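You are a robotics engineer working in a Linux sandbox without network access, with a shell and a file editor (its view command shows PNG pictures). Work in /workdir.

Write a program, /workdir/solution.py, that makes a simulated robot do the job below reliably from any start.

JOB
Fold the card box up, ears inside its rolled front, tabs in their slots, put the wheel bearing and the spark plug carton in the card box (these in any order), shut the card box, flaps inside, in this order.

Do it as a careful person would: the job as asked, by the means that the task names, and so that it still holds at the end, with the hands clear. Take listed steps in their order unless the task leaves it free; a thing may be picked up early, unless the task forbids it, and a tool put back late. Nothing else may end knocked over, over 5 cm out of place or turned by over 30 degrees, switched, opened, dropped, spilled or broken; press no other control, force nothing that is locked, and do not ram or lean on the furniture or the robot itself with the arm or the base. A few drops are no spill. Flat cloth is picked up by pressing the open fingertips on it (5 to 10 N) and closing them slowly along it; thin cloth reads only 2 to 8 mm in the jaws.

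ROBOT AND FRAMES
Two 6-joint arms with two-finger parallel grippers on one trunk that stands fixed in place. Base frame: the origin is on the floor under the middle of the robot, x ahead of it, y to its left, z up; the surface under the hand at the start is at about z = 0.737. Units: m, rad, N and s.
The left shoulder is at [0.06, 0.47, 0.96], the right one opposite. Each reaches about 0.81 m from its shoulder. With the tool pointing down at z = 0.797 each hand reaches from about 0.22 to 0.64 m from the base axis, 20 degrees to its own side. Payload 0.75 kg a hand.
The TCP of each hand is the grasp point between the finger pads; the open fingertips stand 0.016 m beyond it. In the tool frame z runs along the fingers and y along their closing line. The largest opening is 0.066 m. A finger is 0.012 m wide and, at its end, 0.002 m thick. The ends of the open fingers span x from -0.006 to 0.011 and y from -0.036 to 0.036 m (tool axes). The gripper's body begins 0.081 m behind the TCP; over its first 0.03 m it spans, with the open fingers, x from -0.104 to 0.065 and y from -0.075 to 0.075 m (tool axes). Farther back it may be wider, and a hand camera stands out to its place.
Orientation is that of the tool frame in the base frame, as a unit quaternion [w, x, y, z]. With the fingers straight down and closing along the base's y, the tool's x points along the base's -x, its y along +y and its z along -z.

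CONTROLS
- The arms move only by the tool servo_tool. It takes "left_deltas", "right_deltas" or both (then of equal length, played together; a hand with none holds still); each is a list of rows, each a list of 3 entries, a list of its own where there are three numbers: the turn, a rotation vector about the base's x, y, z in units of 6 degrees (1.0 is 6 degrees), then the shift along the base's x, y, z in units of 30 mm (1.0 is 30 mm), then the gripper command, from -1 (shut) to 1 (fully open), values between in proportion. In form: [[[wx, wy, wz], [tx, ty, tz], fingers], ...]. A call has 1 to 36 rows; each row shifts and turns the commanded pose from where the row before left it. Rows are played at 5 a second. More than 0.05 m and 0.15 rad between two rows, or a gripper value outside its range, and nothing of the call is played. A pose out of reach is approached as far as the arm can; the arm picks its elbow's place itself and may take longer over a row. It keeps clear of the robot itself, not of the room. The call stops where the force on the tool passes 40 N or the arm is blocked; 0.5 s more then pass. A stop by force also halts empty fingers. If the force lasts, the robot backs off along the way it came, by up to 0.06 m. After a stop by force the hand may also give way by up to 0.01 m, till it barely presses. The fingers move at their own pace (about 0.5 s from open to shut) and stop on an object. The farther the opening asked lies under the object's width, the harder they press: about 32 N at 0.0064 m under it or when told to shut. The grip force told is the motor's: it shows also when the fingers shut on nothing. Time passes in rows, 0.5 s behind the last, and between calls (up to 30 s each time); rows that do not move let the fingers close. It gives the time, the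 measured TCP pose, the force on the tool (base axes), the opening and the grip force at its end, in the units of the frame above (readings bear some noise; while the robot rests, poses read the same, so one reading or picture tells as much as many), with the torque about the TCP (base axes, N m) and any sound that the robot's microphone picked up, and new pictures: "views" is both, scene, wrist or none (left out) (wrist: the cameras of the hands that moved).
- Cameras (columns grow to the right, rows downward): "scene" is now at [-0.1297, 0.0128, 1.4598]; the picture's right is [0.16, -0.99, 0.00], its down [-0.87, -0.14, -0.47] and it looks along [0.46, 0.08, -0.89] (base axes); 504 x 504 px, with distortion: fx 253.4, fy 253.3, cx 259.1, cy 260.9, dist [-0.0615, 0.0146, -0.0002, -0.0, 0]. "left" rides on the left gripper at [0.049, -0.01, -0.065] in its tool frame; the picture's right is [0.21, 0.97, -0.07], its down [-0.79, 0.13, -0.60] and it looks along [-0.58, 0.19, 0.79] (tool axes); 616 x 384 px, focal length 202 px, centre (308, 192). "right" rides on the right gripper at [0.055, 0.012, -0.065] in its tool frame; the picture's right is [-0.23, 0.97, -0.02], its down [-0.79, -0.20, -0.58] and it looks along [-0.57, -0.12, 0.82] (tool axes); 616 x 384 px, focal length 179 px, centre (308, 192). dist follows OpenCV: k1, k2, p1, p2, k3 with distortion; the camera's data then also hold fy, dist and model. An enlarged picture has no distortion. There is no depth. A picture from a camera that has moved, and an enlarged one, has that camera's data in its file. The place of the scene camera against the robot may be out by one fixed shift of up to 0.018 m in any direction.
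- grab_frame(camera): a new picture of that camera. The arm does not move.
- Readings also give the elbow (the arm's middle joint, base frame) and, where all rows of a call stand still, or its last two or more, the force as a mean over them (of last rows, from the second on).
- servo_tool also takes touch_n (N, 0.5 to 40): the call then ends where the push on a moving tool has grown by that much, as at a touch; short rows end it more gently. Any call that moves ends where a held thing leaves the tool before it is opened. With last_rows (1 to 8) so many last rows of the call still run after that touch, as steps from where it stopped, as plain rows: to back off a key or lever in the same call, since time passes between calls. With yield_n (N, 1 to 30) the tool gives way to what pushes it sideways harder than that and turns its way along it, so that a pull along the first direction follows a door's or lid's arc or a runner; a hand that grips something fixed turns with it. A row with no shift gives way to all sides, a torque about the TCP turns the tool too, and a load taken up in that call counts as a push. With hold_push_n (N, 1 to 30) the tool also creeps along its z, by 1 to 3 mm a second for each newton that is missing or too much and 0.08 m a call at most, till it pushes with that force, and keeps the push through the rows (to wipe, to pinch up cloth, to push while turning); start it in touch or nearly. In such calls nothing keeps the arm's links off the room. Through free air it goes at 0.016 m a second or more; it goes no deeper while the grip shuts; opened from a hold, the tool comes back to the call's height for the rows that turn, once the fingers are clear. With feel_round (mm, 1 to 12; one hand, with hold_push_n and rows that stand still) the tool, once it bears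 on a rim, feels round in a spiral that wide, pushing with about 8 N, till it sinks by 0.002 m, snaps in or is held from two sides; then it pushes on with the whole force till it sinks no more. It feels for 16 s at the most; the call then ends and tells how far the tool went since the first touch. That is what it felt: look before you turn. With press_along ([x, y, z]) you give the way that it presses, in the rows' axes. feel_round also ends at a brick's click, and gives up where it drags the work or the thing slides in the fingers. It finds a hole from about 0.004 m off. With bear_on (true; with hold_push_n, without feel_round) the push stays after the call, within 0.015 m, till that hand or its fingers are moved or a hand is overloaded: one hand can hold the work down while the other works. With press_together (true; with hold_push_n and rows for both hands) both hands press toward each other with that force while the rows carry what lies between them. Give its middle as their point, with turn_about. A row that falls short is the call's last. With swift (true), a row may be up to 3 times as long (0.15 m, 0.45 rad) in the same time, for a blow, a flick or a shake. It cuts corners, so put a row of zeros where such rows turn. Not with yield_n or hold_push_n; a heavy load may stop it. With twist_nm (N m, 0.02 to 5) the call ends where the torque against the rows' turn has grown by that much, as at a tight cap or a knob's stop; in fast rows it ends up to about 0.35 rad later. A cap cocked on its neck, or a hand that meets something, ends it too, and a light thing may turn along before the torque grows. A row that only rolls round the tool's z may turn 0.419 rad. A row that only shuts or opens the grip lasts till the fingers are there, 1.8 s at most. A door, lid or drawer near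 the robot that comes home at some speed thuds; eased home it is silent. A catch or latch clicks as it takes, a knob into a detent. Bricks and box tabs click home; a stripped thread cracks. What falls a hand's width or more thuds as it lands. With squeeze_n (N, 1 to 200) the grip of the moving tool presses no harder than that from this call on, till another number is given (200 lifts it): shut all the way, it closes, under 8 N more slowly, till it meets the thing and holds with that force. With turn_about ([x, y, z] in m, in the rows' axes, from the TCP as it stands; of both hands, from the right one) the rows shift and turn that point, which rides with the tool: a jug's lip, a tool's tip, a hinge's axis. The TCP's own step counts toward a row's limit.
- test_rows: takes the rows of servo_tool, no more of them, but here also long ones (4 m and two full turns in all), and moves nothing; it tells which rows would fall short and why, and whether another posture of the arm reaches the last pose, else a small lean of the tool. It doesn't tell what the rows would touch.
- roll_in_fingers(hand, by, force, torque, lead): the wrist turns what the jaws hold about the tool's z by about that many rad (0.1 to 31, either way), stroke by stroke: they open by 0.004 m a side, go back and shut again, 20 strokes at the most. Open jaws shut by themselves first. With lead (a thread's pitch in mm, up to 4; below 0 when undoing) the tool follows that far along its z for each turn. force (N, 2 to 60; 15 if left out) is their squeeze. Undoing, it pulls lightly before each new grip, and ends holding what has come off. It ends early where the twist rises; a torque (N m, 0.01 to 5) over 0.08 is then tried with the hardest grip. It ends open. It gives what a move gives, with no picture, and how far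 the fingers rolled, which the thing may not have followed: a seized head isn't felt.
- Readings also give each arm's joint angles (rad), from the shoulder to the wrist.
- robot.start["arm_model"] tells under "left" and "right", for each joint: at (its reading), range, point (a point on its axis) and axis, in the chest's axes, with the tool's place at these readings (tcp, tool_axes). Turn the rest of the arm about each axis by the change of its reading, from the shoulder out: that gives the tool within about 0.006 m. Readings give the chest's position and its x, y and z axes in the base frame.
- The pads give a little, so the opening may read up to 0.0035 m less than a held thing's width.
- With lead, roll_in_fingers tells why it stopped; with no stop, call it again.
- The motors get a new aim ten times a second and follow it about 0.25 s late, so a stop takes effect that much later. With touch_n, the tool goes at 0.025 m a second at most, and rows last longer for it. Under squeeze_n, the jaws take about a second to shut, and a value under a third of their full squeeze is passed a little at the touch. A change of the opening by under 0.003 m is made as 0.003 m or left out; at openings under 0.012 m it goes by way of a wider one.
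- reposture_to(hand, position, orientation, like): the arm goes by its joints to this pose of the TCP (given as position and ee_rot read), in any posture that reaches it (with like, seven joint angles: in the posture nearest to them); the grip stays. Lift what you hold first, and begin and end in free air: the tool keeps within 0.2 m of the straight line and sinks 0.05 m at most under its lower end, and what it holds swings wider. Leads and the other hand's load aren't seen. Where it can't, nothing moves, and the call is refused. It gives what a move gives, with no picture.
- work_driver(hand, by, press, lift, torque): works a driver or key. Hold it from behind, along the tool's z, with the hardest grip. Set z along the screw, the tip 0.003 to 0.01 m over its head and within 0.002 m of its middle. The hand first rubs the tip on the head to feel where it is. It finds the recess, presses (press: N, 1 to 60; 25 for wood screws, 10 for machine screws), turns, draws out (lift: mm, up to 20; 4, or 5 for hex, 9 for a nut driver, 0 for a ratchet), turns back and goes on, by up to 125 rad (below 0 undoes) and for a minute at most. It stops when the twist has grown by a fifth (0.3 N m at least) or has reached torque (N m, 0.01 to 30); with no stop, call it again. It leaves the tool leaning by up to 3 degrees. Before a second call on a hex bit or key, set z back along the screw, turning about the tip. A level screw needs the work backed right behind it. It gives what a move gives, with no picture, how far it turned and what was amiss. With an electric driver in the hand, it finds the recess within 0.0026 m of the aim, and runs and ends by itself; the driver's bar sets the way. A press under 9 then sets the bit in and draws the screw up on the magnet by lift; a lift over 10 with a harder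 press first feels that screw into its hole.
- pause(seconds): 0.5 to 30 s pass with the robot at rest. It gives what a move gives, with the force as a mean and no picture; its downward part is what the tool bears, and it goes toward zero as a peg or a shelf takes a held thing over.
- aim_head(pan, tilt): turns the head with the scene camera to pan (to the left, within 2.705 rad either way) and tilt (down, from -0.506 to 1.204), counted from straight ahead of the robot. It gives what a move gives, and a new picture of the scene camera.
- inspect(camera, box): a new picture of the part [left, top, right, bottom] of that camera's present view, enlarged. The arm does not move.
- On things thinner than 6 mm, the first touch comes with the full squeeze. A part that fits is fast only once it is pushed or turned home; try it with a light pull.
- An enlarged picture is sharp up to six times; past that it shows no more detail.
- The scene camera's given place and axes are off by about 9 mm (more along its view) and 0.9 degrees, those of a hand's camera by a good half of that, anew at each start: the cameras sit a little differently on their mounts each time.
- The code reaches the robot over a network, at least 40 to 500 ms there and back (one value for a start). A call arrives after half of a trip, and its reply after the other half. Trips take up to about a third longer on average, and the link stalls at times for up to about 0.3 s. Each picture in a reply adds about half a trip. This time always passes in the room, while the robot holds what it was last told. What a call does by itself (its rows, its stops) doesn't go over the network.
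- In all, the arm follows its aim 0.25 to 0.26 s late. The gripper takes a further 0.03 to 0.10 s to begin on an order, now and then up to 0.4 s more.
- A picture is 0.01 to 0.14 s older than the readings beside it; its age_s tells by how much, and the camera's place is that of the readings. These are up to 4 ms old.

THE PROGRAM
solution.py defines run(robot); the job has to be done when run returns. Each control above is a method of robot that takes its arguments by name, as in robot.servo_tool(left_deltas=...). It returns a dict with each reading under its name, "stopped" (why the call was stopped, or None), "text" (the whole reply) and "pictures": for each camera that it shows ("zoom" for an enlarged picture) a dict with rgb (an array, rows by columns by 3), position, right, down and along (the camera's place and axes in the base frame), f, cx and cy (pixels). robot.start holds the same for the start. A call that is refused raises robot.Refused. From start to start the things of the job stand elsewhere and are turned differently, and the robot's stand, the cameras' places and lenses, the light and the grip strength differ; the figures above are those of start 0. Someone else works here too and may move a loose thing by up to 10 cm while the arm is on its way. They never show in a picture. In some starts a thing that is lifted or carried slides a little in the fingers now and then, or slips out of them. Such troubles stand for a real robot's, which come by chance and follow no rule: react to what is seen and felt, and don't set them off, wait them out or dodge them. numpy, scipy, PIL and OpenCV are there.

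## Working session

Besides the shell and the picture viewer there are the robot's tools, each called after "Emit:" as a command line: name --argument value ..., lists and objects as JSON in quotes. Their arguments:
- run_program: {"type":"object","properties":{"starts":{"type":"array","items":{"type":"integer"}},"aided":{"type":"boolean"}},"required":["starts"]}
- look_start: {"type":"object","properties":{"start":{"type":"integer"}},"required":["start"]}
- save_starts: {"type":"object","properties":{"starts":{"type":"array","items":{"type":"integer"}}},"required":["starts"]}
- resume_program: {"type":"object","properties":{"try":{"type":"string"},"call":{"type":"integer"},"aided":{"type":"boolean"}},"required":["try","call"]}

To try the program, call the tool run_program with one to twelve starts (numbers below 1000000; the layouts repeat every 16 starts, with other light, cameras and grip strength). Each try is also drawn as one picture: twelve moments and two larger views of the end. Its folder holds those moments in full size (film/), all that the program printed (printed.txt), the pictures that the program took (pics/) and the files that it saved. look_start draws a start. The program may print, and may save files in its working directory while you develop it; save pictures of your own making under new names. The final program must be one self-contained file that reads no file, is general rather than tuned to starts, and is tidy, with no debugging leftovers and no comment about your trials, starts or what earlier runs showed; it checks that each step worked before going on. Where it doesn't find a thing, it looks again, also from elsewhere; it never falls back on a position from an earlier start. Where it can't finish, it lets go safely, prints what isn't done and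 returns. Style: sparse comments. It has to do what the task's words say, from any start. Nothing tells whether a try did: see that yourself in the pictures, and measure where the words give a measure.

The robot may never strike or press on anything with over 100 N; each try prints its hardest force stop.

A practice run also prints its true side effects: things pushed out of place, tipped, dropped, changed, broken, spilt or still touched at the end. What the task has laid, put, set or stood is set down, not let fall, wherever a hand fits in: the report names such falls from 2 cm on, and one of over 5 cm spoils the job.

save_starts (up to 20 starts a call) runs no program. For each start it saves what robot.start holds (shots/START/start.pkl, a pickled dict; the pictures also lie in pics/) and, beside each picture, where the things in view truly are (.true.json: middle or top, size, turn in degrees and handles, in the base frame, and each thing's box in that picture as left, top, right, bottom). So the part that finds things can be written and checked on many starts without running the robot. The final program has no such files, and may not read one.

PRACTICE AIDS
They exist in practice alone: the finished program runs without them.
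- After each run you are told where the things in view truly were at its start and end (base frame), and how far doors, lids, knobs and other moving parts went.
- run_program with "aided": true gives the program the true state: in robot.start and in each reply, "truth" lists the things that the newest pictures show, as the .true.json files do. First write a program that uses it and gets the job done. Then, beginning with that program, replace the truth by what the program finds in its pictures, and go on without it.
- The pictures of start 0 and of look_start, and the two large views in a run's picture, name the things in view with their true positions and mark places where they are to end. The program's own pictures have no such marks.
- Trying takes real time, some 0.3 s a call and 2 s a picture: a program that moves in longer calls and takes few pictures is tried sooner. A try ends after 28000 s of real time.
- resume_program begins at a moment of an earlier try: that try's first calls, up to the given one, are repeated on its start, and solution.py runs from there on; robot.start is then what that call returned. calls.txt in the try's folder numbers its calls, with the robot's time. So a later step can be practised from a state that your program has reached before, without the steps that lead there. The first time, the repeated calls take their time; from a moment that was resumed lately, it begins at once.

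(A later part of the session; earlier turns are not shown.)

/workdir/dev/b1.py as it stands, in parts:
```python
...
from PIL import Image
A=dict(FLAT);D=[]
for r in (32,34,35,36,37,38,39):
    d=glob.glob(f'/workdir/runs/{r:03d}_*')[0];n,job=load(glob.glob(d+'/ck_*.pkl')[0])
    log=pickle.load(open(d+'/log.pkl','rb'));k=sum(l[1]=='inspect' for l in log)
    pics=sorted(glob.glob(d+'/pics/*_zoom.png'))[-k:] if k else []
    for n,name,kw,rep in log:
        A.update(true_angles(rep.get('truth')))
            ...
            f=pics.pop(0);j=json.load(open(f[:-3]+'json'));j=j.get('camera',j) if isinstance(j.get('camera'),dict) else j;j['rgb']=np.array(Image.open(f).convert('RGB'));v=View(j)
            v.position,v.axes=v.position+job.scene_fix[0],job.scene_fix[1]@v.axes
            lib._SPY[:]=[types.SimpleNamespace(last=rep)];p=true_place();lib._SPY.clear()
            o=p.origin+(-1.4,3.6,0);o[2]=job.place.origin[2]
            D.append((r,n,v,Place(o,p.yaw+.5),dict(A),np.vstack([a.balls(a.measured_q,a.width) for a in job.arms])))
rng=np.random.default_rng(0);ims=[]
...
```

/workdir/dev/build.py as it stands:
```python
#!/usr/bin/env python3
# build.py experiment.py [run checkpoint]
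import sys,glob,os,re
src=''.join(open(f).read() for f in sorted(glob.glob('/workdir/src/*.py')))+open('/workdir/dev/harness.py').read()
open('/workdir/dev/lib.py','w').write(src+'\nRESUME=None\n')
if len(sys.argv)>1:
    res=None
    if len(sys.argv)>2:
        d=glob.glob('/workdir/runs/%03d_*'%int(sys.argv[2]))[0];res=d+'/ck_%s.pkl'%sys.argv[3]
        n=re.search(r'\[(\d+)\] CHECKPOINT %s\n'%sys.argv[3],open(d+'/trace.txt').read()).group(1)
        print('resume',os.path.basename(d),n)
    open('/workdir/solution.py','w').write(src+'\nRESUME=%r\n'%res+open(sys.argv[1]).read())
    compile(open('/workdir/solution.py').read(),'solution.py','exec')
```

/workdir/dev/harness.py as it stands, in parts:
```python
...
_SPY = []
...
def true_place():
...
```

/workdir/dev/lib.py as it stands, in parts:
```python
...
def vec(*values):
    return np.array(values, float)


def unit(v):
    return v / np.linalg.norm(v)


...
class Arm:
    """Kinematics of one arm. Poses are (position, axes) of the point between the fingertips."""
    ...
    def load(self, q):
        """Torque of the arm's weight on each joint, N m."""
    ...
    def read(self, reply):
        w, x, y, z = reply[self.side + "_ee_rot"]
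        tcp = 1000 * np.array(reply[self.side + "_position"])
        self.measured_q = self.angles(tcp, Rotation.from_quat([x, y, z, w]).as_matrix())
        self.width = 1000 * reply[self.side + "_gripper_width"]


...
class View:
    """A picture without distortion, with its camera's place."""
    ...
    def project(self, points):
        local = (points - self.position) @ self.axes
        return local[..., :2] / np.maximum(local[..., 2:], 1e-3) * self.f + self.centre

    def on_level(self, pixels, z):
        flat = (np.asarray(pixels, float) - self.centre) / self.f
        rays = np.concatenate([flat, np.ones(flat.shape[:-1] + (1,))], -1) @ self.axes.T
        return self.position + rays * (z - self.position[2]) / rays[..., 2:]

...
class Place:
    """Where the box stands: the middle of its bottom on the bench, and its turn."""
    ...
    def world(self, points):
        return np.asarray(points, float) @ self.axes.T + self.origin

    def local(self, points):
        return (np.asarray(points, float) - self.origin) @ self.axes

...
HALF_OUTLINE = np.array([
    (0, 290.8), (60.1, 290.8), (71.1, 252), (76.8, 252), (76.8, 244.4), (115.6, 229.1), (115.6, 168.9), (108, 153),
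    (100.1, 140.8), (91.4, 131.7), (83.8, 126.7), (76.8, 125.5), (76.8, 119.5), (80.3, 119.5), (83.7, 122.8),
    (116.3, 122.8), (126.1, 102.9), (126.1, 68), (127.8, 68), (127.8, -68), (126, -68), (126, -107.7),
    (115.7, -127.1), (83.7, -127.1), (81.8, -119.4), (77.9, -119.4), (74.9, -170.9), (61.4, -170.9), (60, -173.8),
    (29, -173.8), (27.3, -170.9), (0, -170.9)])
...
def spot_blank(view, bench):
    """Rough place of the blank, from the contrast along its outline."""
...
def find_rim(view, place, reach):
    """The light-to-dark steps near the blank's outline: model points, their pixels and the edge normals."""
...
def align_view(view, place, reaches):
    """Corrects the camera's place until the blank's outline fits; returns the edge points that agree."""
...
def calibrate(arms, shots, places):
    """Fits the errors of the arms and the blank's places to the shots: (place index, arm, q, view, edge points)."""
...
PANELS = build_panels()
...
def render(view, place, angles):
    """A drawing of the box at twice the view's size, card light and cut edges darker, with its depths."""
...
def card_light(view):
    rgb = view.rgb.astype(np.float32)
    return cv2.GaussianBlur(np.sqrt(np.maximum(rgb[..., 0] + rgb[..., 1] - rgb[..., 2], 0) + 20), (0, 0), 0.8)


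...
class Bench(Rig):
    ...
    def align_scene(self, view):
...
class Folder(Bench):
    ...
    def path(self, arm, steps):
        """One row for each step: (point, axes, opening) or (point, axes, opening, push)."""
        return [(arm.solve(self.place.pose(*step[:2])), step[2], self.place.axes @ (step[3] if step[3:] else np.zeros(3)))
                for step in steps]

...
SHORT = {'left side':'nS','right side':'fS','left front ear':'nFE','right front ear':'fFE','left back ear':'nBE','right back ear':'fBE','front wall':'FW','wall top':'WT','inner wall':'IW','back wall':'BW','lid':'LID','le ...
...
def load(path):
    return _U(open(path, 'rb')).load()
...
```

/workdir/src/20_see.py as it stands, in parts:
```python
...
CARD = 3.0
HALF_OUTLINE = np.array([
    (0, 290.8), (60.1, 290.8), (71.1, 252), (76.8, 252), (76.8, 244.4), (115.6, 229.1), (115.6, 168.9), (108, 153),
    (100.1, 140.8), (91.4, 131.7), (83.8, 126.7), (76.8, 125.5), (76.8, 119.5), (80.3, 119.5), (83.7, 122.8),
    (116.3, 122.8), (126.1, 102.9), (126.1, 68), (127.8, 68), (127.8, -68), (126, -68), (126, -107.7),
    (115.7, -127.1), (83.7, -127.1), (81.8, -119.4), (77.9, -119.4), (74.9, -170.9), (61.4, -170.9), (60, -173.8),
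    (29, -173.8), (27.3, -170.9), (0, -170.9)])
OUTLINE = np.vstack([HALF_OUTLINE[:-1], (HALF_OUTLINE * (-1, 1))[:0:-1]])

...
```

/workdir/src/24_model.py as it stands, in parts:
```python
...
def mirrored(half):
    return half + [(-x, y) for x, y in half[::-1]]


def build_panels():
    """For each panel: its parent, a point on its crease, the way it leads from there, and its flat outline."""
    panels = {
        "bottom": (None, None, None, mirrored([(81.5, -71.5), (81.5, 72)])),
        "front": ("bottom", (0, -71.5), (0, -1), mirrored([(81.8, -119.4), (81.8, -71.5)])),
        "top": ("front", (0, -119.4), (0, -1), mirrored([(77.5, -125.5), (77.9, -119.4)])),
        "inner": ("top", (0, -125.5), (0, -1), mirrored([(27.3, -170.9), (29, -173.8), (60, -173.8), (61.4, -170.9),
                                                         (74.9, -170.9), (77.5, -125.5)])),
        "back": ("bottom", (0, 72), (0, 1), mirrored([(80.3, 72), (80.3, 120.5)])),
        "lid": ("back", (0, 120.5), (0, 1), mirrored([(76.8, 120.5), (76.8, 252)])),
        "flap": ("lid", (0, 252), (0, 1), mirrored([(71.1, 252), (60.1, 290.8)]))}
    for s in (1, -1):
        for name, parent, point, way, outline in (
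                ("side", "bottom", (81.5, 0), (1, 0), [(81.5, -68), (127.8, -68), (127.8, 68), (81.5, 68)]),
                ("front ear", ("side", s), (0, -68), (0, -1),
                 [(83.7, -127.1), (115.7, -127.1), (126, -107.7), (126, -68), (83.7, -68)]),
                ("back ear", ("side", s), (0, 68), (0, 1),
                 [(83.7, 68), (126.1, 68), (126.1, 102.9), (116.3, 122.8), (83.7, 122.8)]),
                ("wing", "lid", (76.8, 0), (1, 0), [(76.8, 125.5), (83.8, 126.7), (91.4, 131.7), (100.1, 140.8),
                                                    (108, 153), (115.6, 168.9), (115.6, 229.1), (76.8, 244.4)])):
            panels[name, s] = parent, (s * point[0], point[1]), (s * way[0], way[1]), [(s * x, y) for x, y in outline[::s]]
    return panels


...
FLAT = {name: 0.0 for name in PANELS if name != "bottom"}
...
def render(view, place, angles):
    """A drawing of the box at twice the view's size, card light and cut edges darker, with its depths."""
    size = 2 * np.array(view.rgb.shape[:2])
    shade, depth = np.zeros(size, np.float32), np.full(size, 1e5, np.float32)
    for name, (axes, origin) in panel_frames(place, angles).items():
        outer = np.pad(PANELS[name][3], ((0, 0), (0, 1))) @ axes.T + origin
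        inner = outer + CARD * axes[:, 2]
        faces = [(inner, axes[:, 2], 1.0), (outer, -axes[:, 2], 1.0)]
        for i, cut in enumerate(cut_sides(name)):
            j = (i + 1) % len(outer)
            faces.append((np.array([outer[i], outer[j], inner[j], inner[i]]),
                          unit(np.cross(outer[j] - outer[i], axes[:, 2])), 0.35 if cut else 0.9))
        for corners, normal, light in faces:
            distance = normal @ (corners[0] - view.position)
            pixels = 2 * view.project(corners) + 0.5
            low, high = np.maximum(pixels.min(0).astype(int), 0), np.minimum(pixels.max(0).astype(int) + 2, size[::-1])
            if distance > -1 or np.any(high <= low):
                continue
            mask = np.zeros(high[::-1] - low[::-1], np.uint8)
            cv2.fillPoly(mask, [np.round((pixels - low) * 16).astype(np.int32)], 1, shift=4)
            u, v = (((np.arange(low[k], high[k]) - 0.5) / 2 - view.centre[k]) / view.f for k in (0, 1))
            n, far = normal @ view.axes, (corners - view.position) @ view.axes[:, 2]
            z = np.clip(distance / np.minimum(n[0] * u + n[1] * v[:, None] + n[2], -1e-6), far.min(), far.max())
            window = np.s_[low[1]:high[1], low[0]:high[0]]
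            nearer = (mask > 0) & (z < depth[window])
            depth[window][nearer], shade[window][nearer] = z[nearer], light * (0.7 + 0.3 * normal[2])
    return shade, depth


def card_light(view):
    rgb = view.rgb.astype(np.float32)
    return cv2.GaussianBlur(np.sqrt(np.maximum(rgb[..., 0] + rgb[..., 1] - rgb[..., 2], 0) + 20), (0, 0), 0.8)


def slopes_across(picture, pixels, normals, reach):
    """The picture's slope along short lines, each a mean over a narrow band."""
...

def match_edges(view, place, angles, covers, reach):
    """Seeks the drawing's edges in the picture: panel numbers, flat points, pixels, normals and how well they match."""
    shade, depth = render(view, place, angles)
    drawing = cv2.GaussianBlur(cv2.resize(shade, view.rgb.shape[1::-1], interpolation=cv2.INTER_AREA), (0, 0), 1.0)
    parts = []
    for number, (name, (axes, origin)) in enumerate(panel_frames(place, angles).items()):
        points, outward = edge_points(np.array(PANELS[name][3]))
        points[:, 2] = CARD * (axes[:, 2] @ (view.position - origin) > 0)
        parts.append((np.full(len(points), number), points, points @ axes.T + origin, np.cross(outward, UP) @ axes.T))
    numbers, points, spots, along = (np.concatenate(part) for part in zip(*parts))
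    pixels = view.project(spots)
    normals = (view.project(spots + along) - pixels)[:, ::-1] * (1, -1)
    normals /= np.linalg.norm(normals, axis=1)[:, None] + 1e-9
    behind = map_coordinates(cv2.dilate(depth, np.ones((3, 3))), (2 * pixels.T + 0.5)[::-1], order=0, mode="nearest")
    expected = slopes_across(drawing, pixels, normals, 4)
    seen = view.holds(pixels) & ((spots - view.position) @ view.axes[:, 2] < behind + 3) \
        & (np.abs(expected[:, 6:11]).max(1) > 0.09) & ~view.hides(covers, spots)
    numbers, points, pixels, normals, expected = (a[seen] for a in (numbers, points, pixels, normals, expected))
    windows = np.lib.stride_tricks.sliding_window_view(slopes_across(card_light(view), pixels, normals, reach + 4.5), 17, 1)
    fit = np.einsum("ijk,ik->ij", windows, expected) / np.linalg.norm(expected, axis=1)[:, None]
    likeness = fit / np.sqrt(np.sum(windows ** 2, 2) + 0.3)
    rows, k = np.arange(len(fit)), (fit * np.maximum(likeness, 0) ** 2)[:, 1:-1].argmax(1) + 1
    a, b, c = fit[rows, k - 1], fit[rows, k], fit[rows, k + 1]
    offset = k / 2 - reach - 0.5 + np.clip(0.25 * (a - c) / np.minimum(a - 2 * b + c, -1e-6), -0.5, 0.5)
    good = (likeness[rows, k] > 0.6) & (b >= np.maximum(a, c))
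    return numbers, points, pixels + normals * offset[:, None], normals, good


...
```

View /workdir/v/a.png

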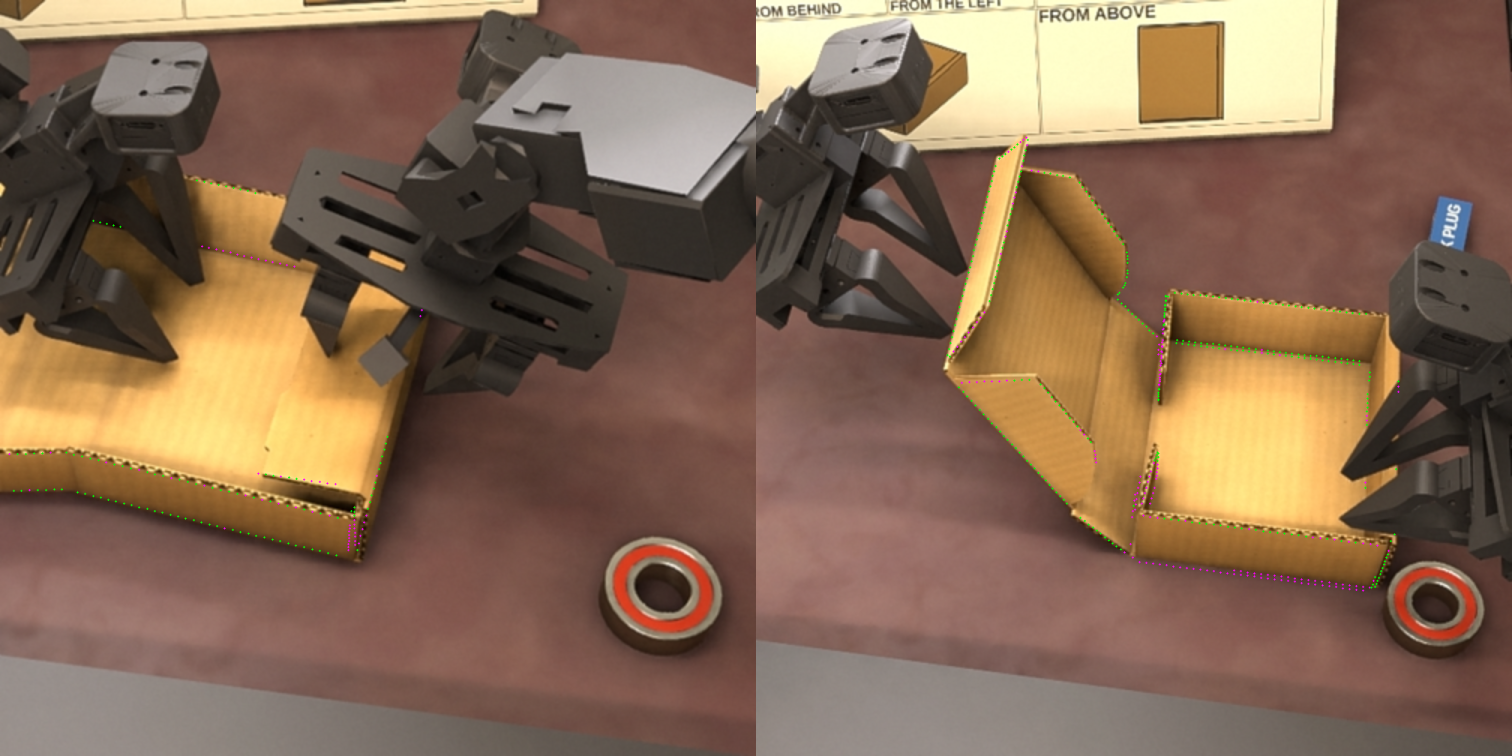

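```bash
cd /workdir && sed '/^rng=/,$d' dev/b1.py > dev/b2.py && cat >> dev/b2.py <<'E'
r,n,v,p,A,cov=D[-5]
sh,de=render(v,p,A)
box=np.s_[170:410,240:490];K=3
im=cv2.resize(v.rgb[box],None,fx=K,fy=K,interpolation=cv2.INTER_CUBIC)
s=cv2.resize(sh[340:820,480:980],None,fx=K/2,fy=K/2,interpolation=cv2.INTER_LINEAR)
e=cv2.Canny((s*255).astype('u1'),40,80)>0
a=im.copy();a[e]=(0,255,255)
c=card_light(v)[box];c=cv2.resize(((c-6)*18).clip(0,255).astype('u1'),None,fx=K,fy=K,interpolation=cv2.INTER_CUBIC)
Image.fromarray(np.hstack([a,np.dstack([c]*3)])).save('/workdir/v/a.png')
E
python3 dev/b2.py
```

```text
(no output)
```

View /workdir/v/a.png

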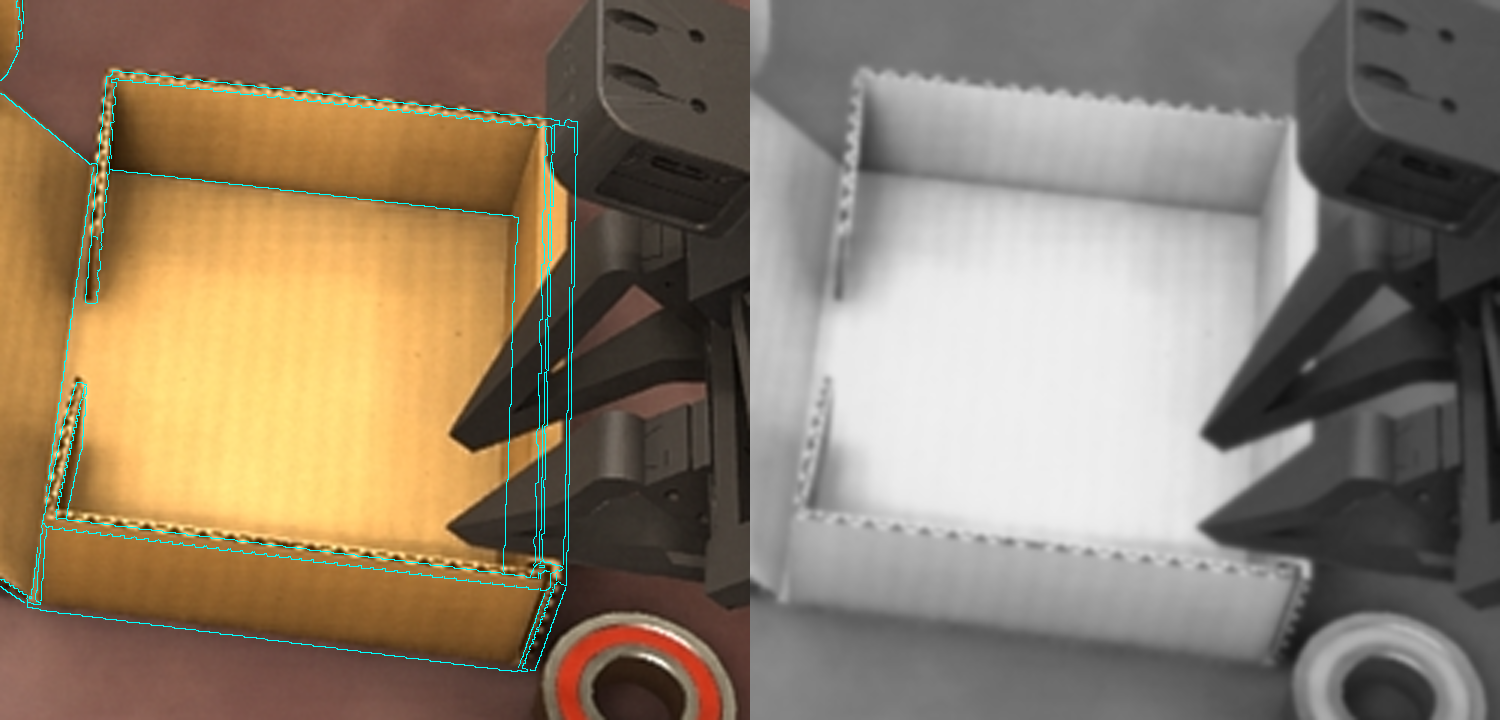

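```bash
cd /workdir && python3 - <<'E'
import sys,glob,json,collections;sys.path.insert(0,'dev')
from lib import *
from PIL import Image
acc=collections.defaultdict(list)
for s in range(16):
  for f in glob.glob(f'shots/{s}/pics/*.true.json'):
    t=json.load(open(f));t=t if isinstance(t,list) else t['things'];T={x['name']:x for x in t}
    if 'card box' not in T: continue
    b=T['card box'];p=Place(1000*np.array(b['centre']),b['yaw'])
    for k,x in T.items():
        if k[9:] in SHORT: acc[SHORT[k[9:]]].append(np.r_[p.local(1000*np.array(x['centre'])),p.local(1000*np.array(x['pivot'])),1000*np.array(x.get('size',[0,0,0]))])
for k,v in acc.items(): print(k,len(v),np.mean(v,0))
ims=[]
for s in (2,14):
    d=f'runs/040_start{s}';f=sorted(glob.glob(d+'/pics/*_zoom.png'))[1]
    j=json.load(open(f[:-3]+'json'));j['rgb']=np.array(Image.open(f).convert('RGB'));v=View(j)
    p=spot_blank(v,742);align_view(v,p,(12,6,3,2,2))
    x,y=np.meshgrid(np.arange(140,-140,-.65),np.arange(305,-185,-.65),indexing='ij')
    px=v.project(p.world(np.stack([x,y,0*x+3],-1))).astype('f4');im=cv2.remap(v.rgb,px[...,0],px[...,1],cv2.INTER_CUBIC)
    for n,P in PANELS.items():
        for a,b in P[3]: cv2.circle(im,(int(round((305-b)/.65)),int(round((140-a)/.65))),1,(0,255,255),-1)
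    ims.append(im)
Image.fromarray(np.hstack(ims)).save('v/a.png')
E
```

```text
BW 45 [ 0.2 95.9  0.   0.1 71.6  0.   0.   0.   0. ]
nBE 42 [-105.4   95.3    0.  -106.2   68.3    0.     0.     0.     0. ]
LID 42 [  0.1 186.2   0.    0.1 119.7   0.    0.    0.    0. ]
nFE 39 [-105.4  -97.3    0.  -106.   -68.     0.     0.     0.     0. ]
fBE 30 [105.5  95.1   0.  106.5  68.1   0.    0.    0.    0. ]
nS 42 [-105.6    0.     0.   -81.3    0.2    0.     0.     0.     0. ]
nW 45 [-95.1 189.4   0.  -76.8 186.5   0.    0.    0.    0. ]
fS 36 [105.7  -0.1   0.   81.5  -0.    0.    0.    0.    0. ]
fW 15 [ 95.7 188.7   0.   77.4 186.2   0.    0.    0.    0. ]
FW 45 [ -0.  -95.9   0.    0.1 -71.6   0.    0.    0.    0. ]
FL 15 [  0.5 272.1   0.    0.5 252.7   0.    0.    0.    0. ]
IW 36 [   0.  -150.     0.    -0.1 -126.2    0.     0.     0.     0. ]
WT 39 [   0.  -123.2    0.     0.1 -119.6    0.     0.     0.     0. ]
fFE 30 [105.8 -97.2   0.  106.2 -68.    0.    0.    0.    0. ]
```

View /workdir/v/a.png

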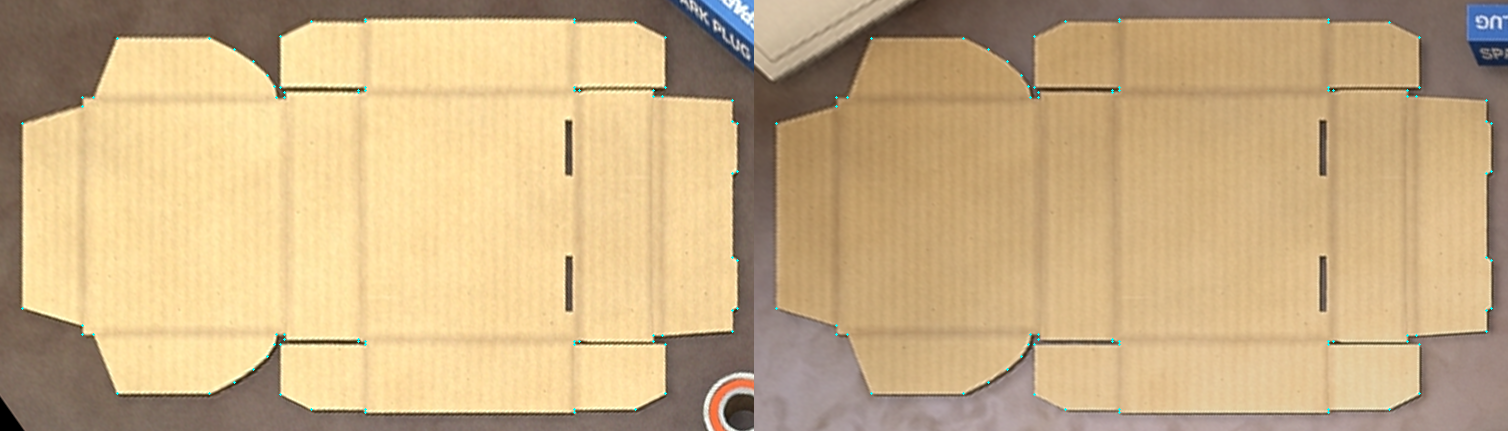

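```bash
cd /workdir && python3 - <<'E'
import sys,glob,json,collections;sys.path.insert(0,'dev')
from lib import *
from PIL import Image
from scipy.ndimage import gaussian_filter1d as gf
np.set_printoptions(precision=2)
offs=[]
for s in (0,2,14):
    d=f'runs/040_start{s}';f=sorted(glob.glob(d+'/pics/*_zoom.png'))[1]
    j=json.load(open(f[:-3]+'json'));j['rgb']=np.array(Image.open(f).convert('RGB'));v=View(j)
    p=spot_blank(v,742);align_view(v,p,(12,6,3,2,2));g=v.rgb[...,1].astype('f4')
    def prof(xs,ys):
        x,y=np.meshgrid(xs,ys,indexing='ij');px=v.project(p.world(np.stack([x,y,0*x+3],-1)))
        return map_coordinates(g,[px[...,1],px[...,0]],order=1)
    t=np.arange(-12,12,.1)
    def low(a): a=gf(a,15,order=2);return t[80+a[80:-80].argmax()]
    print(s,'x',np.array([c+low(prof(c+t,np.arange(*r,1.)).mean(1)) for c,r in((81.5,(-55,55)),(-81.5,(-55,55)),(77,(160,230)),(-77,(160,230)))]),
      'y',np.array([c+low(prof(np.arange(*r,1.),c+t).mean(0)) for c,r in((-71.5,(-22,22)),(71.5,(-60,60)),(119.6,(-60,60)),(252,(-55,55)),(-68,(95,120)),(68,(95,120)),(-68,(-120,-95)),(68,(-120,-95)))]))
    P,px,n=find_rim(v,p,2);m=p.local(v.on_level(px,p.origin[2]+3));offs.append(np.c_[P[:,:2],(m-P)[:,:2]])
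o=np.vstack(offs)
H=HALF_OUTLINE
for a,b in zip(H,H[1:]):
    u=unit(b-a);n=vec(-u[1],u[0]);r=[]
    for s in(1,-1):
        q=o[:,:2]*(s,1)-a;sel=(abs(q@n)<.01)&(q@u>0)&(q@u<np.linalg.norm(b-a))
        if sel.sum(): r.append(round(float(np.median(o[sel,2:]*(s,1)@n)),1))
    if r and max(map(abs,r))>.25: print(a,b,r)
E
```

```text
0 x [ 80.5 -80.   76.3 -75.2] y [-70.2  71.  119.  251.5 -66.3  67.3 -66.9  67.7]
2 x [ 80.  -80.6  75.4 -76. ] y [-70.6  70.9 118.9 251.4 -66.8  66.7 -66.8  67.6]
14 x [ 80.2 -80.4  75.7 -75.8] y [-70.5  71.  119.  251.5 -66.4  66.6 -66.9  67.7]
[108. 153.] [100.1 140.8] [-0.1, -0.5]
[  74.9 -170.9] [  61.4 -170.9] [-0.3, 0.2]
```

```bash
cd /workdir && python3 - <<'E'
import sys,glob;sys.path.insert(0,'dev')
from lib import *
np.set_printoptions(precision=1)
n,job=load('runs/040_start2/ck_prepare.pkl')
shots=[s for s in job.shots if s[0]==0]
def warp(P,k):
    P=P.copy();P[:,0]*=1+.015*k;P[:,1]+=k*(.0115*P[:,1]-.2-2.6e-5*P[:,1]**2);return P
for k in (0,.5,1,1.5):
    for a in job.arms:a.error=a.error*0
    pl,sc=calibrate(job.arms,[(i,a,q,v,(warp(e[0],k),e[1],e[2])) for i,a,q,v,e in shots],[Place((494.7,65.8,746.9),-16.6)])
    print(k,pl[0].origin,'%.2f %.4f'%(pl[0].yaw,sc),'prior %.1f'%sum(np.sum((a.error/Arm.SPREAD)**2) for a in job.arms),job.left.error[11:16],job.right.error[11:16])
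E
```

```text
0 [494.7  65.8 746.9] -16.61 0.2666 prior 20.1 [ 0.4 -1.9 -0.7  0.6  3.3] [-0.8 -1.7  3.5 -0.1 -6.4]
0.5 [496.8  65.9 745.5] -16.60 0.2205 prior 15.9 [ 0.  -1.1 -0.7  0.6  3. ] [-0.4 -1.   4.1  0.  -6.7]
1 [498.9  66.  744.1] -16.58 0.2224 prior 15.4 [-0.4 -0.2 -0.7  0.7  2.8] [-0.1 -0.2  4.6  0.2 -7. ]
1.5 [501.   66.1 742.8] -16.57 0.2704 prior 18.6 [-0.8  0.6 -0.7  0.7  2.5] [ 0.3  0.5  5.1  0.3 -7.2]
```

```bash
cd /workdir && python3 - <<'E'
import sys,glob;sys.path.insert(0,'dev')
from lib import *
n,job=load('runs/040_start2/ck_prepare.pkl')
shots=[s for s in job.shots if s[0]==0]
def warp(P,sx,sy,q):
    P=P.copy();w=1-q*1e-5*(P[:,1]-60);P[:,0]*=(1+sx/100)*w;P[:,1]=(P[:,1]-60)*(1+sy/100)*w+60;return P
for a in job.arms:a.error=a.error*0
pl=[Place((498,65.8,745),-16.6)]
def f(*k):
    global pl
    pl,sc=calibrate(job.arms,[(i,a,q,v,(warp(e[0],*k),e[1],e[2])) for i,a,q,v,e in shots],pl);return sc
for q in (0,1.3,2.6):
    print(q,['%.4f'%f(sx,.84,q) for sx in (.8,1.1,1.4)])
E
```

```text
0 ['0.2590', '0.2166', '0.1970']
1.3 ['0.2677', '0.2221', '0.1974']
2.6 ['0.2934', '0.2482', '0.2216']
```

```bash
cd /workdir && python3 - <<'E'
s=open('src/20_see.py').read()
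a=s.index('HALF_OUTLINE = np.array(');b=s.index('OUTLINE = np.vstack')
s=s[:a]+'''HALF_OUTLINE = np.array([
    (0, 292.7), (60.9, 292.7), (72.1, 253.4), (77.9, 253.4), (77.9, 246), (117.3, 230.6), (117.3, 170), (109.4, 154.2),
    (101.4, 141.9), (92.8, 132.6), (85.1, 127.5), (78, 126.3), (78, 120.3), (81.5, 120.3), (85, 123.6),
    (118.1, 123.6), (128, 103.5), (128, 68), (129.7, 68), (129.7, -68), (128, -68), (128, -109),
    (117.6, -128.6), (85.1, -128.6), (83.1, -120.8), (79.2, -120.8), (76.2, -172.9), (62.4, -172.9), (61, -175.8),
    (29.5, -175.8), (27.8, -172.9), (0, -172.9)])
'''+s[b:]
open('src/20_see.py','w').write(s)
s=open('src/24_model.py').read()
a=s.index('    panels = {');b=s.index('            panels[name, s]')
s=s[:a]+'''    panels = {
        "bottom": (None, None, None, mirrored([(81.5, -71.5), (81.5, 71.5)])),
        "front": ("bottom", (0, -71.5), (0, -1), mirrored([(83, -119.7), (83, -71.5)])),
        "top": ("front", (0, -119.7), (0, -1), mirrored([(78.9, -126.3), (79.2, -119.7)])),
        "inner": ("top", (0, -126.3), (0, -1), mirrored([(27.8, -172.9), (29.5, -175.8), (61, -175.8), (62.4, -172.9),
                                                         (76.2, -172.9), (78.9, -126.3)])),
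        "back": ("bottom", (0, 71.5), (0, 1), mirrored([(81.5, 71.5), (81.5, 119.7)])),
        "lid": ("back", (0, 119.7), (0, 1), mirrored([(77.3, 119.7), (77.3, 253)])),
        "flap": ("lid", (0, 253), (0, 1), mirrored([(72.1, 253), (60.9, 292.7)]))}
    for s in (1, -1):
        for name, parent, point, way, outline in (
                ("side", "bottom", (81.5, 0), (1, 0), [(81.5, -68), (129.7, -68), (129.7, 68), (81.5, 68)]),
                ("front ear", ("side", s), (0, -68), (0, -1),
                 [(85, -128.6), (117.6, -128.6), (128, -109), (128, -68), (85, -68)]),
                ("back ear", ("side", s), (0, 68), (0, 1),
                 [(85, 68), (128, 68), (128, 103.5), (118.1, 123.6), (85, 123.6)]),
                ("wing", "lid", (77, 0), (1, 0), [(77, 126.3), (85.1, 127.5), (92.8, 132.6), (101.4, 141.9),
                                                  (109.4, 154.2), (117.3, 170), (117.3, 230.6), (77, 246)])):
'''+s[b:]
a=s.index('def card_light');b=s.index('def match_edges')
s=s[:a]+'''def bands(picture, pixels, normals, reach):
    """Samples of a picture on narrow bands across edges: by edge, by step across it, by step along it."""
    steps = np.arange(-reach - 0.5, reach + 0.51, 0.5)
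    along = normals[:, ::-1] * (1, -1)
    spots = (pixels[:, None] + normals[:, None] * steps[:, None])[:, :, None] \\
        + along[:, None, None] * np.arange(-4, 4.1)[:, None]
    return map_coordinates(picture, [spots[..., 1], spots[..., 0]], order=1, mode="nearest")


def plain_card(view, *band):
    """How much the picture looks like a face of card along bands: warm and light, and not dashed as cut edges are."""
    red, green, blue = cv2.GaussianBlur(view.rgb.astype(np.float32), (0, 0), 0.6).transpose(2, 0, 1)
    warmth = np.sqrt(np.maximum(red + green - blue, 0) + 20)
    return bands(warmth, *band).mean(2) - 1.5 * bands(np.sqrt(red + green + 20), *band).std(2)


def slope(profiles):
    return profiles[:, 2:] - profiles[:, :-2]


'''+s[b:]
s=s.replace("slopes_across(drawing, pixels, normals, 4)","slope(bands(drawing, pixels, normals, 4).mean(2))").replace("slopes_across(card_light(view), pixels, normals, reach + 4.5)","slope(plain_card(view, pixels, normals, reach + 4.5))")
s=s.replace("light * (0.7 + 0.3 * normal[2])","light * (0.8 + 0.2 * normal[2])")
open('src/24_model.py','w').write(s)

s=open('dev/b1.py').read()
s=s.replace("A=dict(FLAT);D=[]","""A=dict(FLAT);D=[]
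def pic(f):
    j=json.load(open(f[:-3]+'json'));j['rgb']=np.array(Image.open(f).convert('RGB'));return View(j)
n,J=load(glob.glob('/workdir/runs/007_*/ck_cal.pkl')[0]);J.scene_fix=np.zeros(3),np.eye(3)
lib._SPY[:]=[types.SimpleNamespace(last={'truth':json.load(open('/workdir/shots/12/pics/000_scene.true.json'))})];J.place=true_place();lib._SPY.clear()
J.align_scene(pic(sorted(glob.glob('/workdir/runs/007_*/pics/*_zoom.png'))[1]))""")
s=s.replace("v.position+job.scene_fix[0],job.scene_fix[1]@v.axes","v.position+J.scene_fix[0],J.scene_fix[1]@v.axes").replace("o=p.origin+(-1.4,3.6,0);o[2]=job.place.origin[2]","o=p.origin+0;o[2]=J.place.origin[2]").replace("p.yaw+.5","p.yaw")
open('dev/b1.py','w').write(s)
E
python3 dev/build.py; python3 dev/b1.py -7 -5
```

```text
Traceback (most recent call last):
  File "/workdir/dev/b1.py", line 8, in <module>
    lib._SPY[:]=[types.SimpleNamespace(last={'truth':json.load(open('/workdir/shots/12/pics/000_scene.true.json'))})];J.place=true_place();lib._SPY.clear()
                                                                                                                              ~~~~~~~~~~^^
  File "/workdir/dev/lib.py", line 1349, in true_place
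    T = {x['name']: x for x in _SPY[0].last['truth']}
         ~^^^^^^^^
TypeError: string indices must be integers, not 'str'
```

```bash
cd /workdir && sed -i "s#000_scene.true.json'))})#000_scene.true.json'))['things']})#" dev/b1.py && python3 dev/b1.py -7 -5
```

```text
scene 344 [-10.9 9.6 6.1] [-0.6 0.2 -0.6]
32 171 f1171 [ 0.6 -2.7] -0.2 share 0.74 0.2s FW74+3
32 173 f1171 [0.7 4.6] 0.0 share 0.70 0.2s FW91+3
32 175 f1171 [0.6 3.3] -0.1 share 0.75 0.2s FW82-4
32 177 f1171 [ 0.6 -2.8] -0.2 share 0.68 0.2s FW82+3 IW67+3 fS83+3
32 179 f1171 [0.7 3.1] 0.0 share 0.66 0.2s FW88-4 fS84-3
34 173 f1171 [ 1.2 -2.3] -0.0 share 0.75 0.2s FW74+3 fS86+4 fFE89+3 nS87-3
34 175 f1171 [1.4 3.3] 0.0 share 0.67 0.2s FW88-3 IW24+5 fS87+4 fFE91+4 nS88-3
34 177 f1171 [ 1.2 -2. ] 0.1 share 0.72 0.2s FW80+3 WT52-5 fS87+3 fFE89+3 nS87-3
34 179 f1171 [1.2 3.6] 0.0 share 0.73 0.2s FW79-4 WT82+3 IW21+4 fS88+3 nS88-3 nBE-14-3
34 181 f1171 [1.3 0.1] 0.2 share 0.74 0.2s fBE-12+3 nS91-3
34 183 f1171 [1.4 2.9] 0.1 share 0.77 0.2s fS90-3 nS90-3
34 185 f1171 [1.5 1. ] -0.1 share 0.59 0.2s FW88+4 WT96+3 fS90-5 nS90-3
34 196 f1145 [0.2 0.2] -8.0 share 0.72 0.3s 
36 184 f1171 [1.4 3.7] 0.2 share 0.79 0.2s FW89-4 fBE-12+4 nS89-3 nFE89+3
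37 260 f1004 [1.4 0.3] 0.1 share 0.83 0.2s fFE89-3 fW12-3 nS89-3
37 295 f1004 [1.5 0.6] 0.1 share 0.78 0.2s fS90-4 fFE89-3 nS89-3 nFE89+3 nW94-4
38 321 f965 [ 1.4 -2.2] 0.3 share 0.67 0.3s WT80-3 BW45-4 LID14+4 FL58+5 fS90+3 fBE92-3 nS89-4
38 329 f1171 [0.8 0.8] -0.2 share 0.78 0.3s WT80+6 fFE89+3
39 334 f1171 [ 1.2 -1.7] -0.0 share 0.60 0.3s WT80-3 FL101+5 fW101+4 nS89-3 nBE93+5
39 336 f1171 [ 1.4 -1.6] -0.1 share 0.69 0.2s WT80-3 LID83+3 FL92+5 fFE89+5 nS89-3
39 345 f1171 [1.1 1.7] -0.1 share 0.69 0.2s WT80+6 fS90+9 fFE89+3 fW100-3 nS89-3
```

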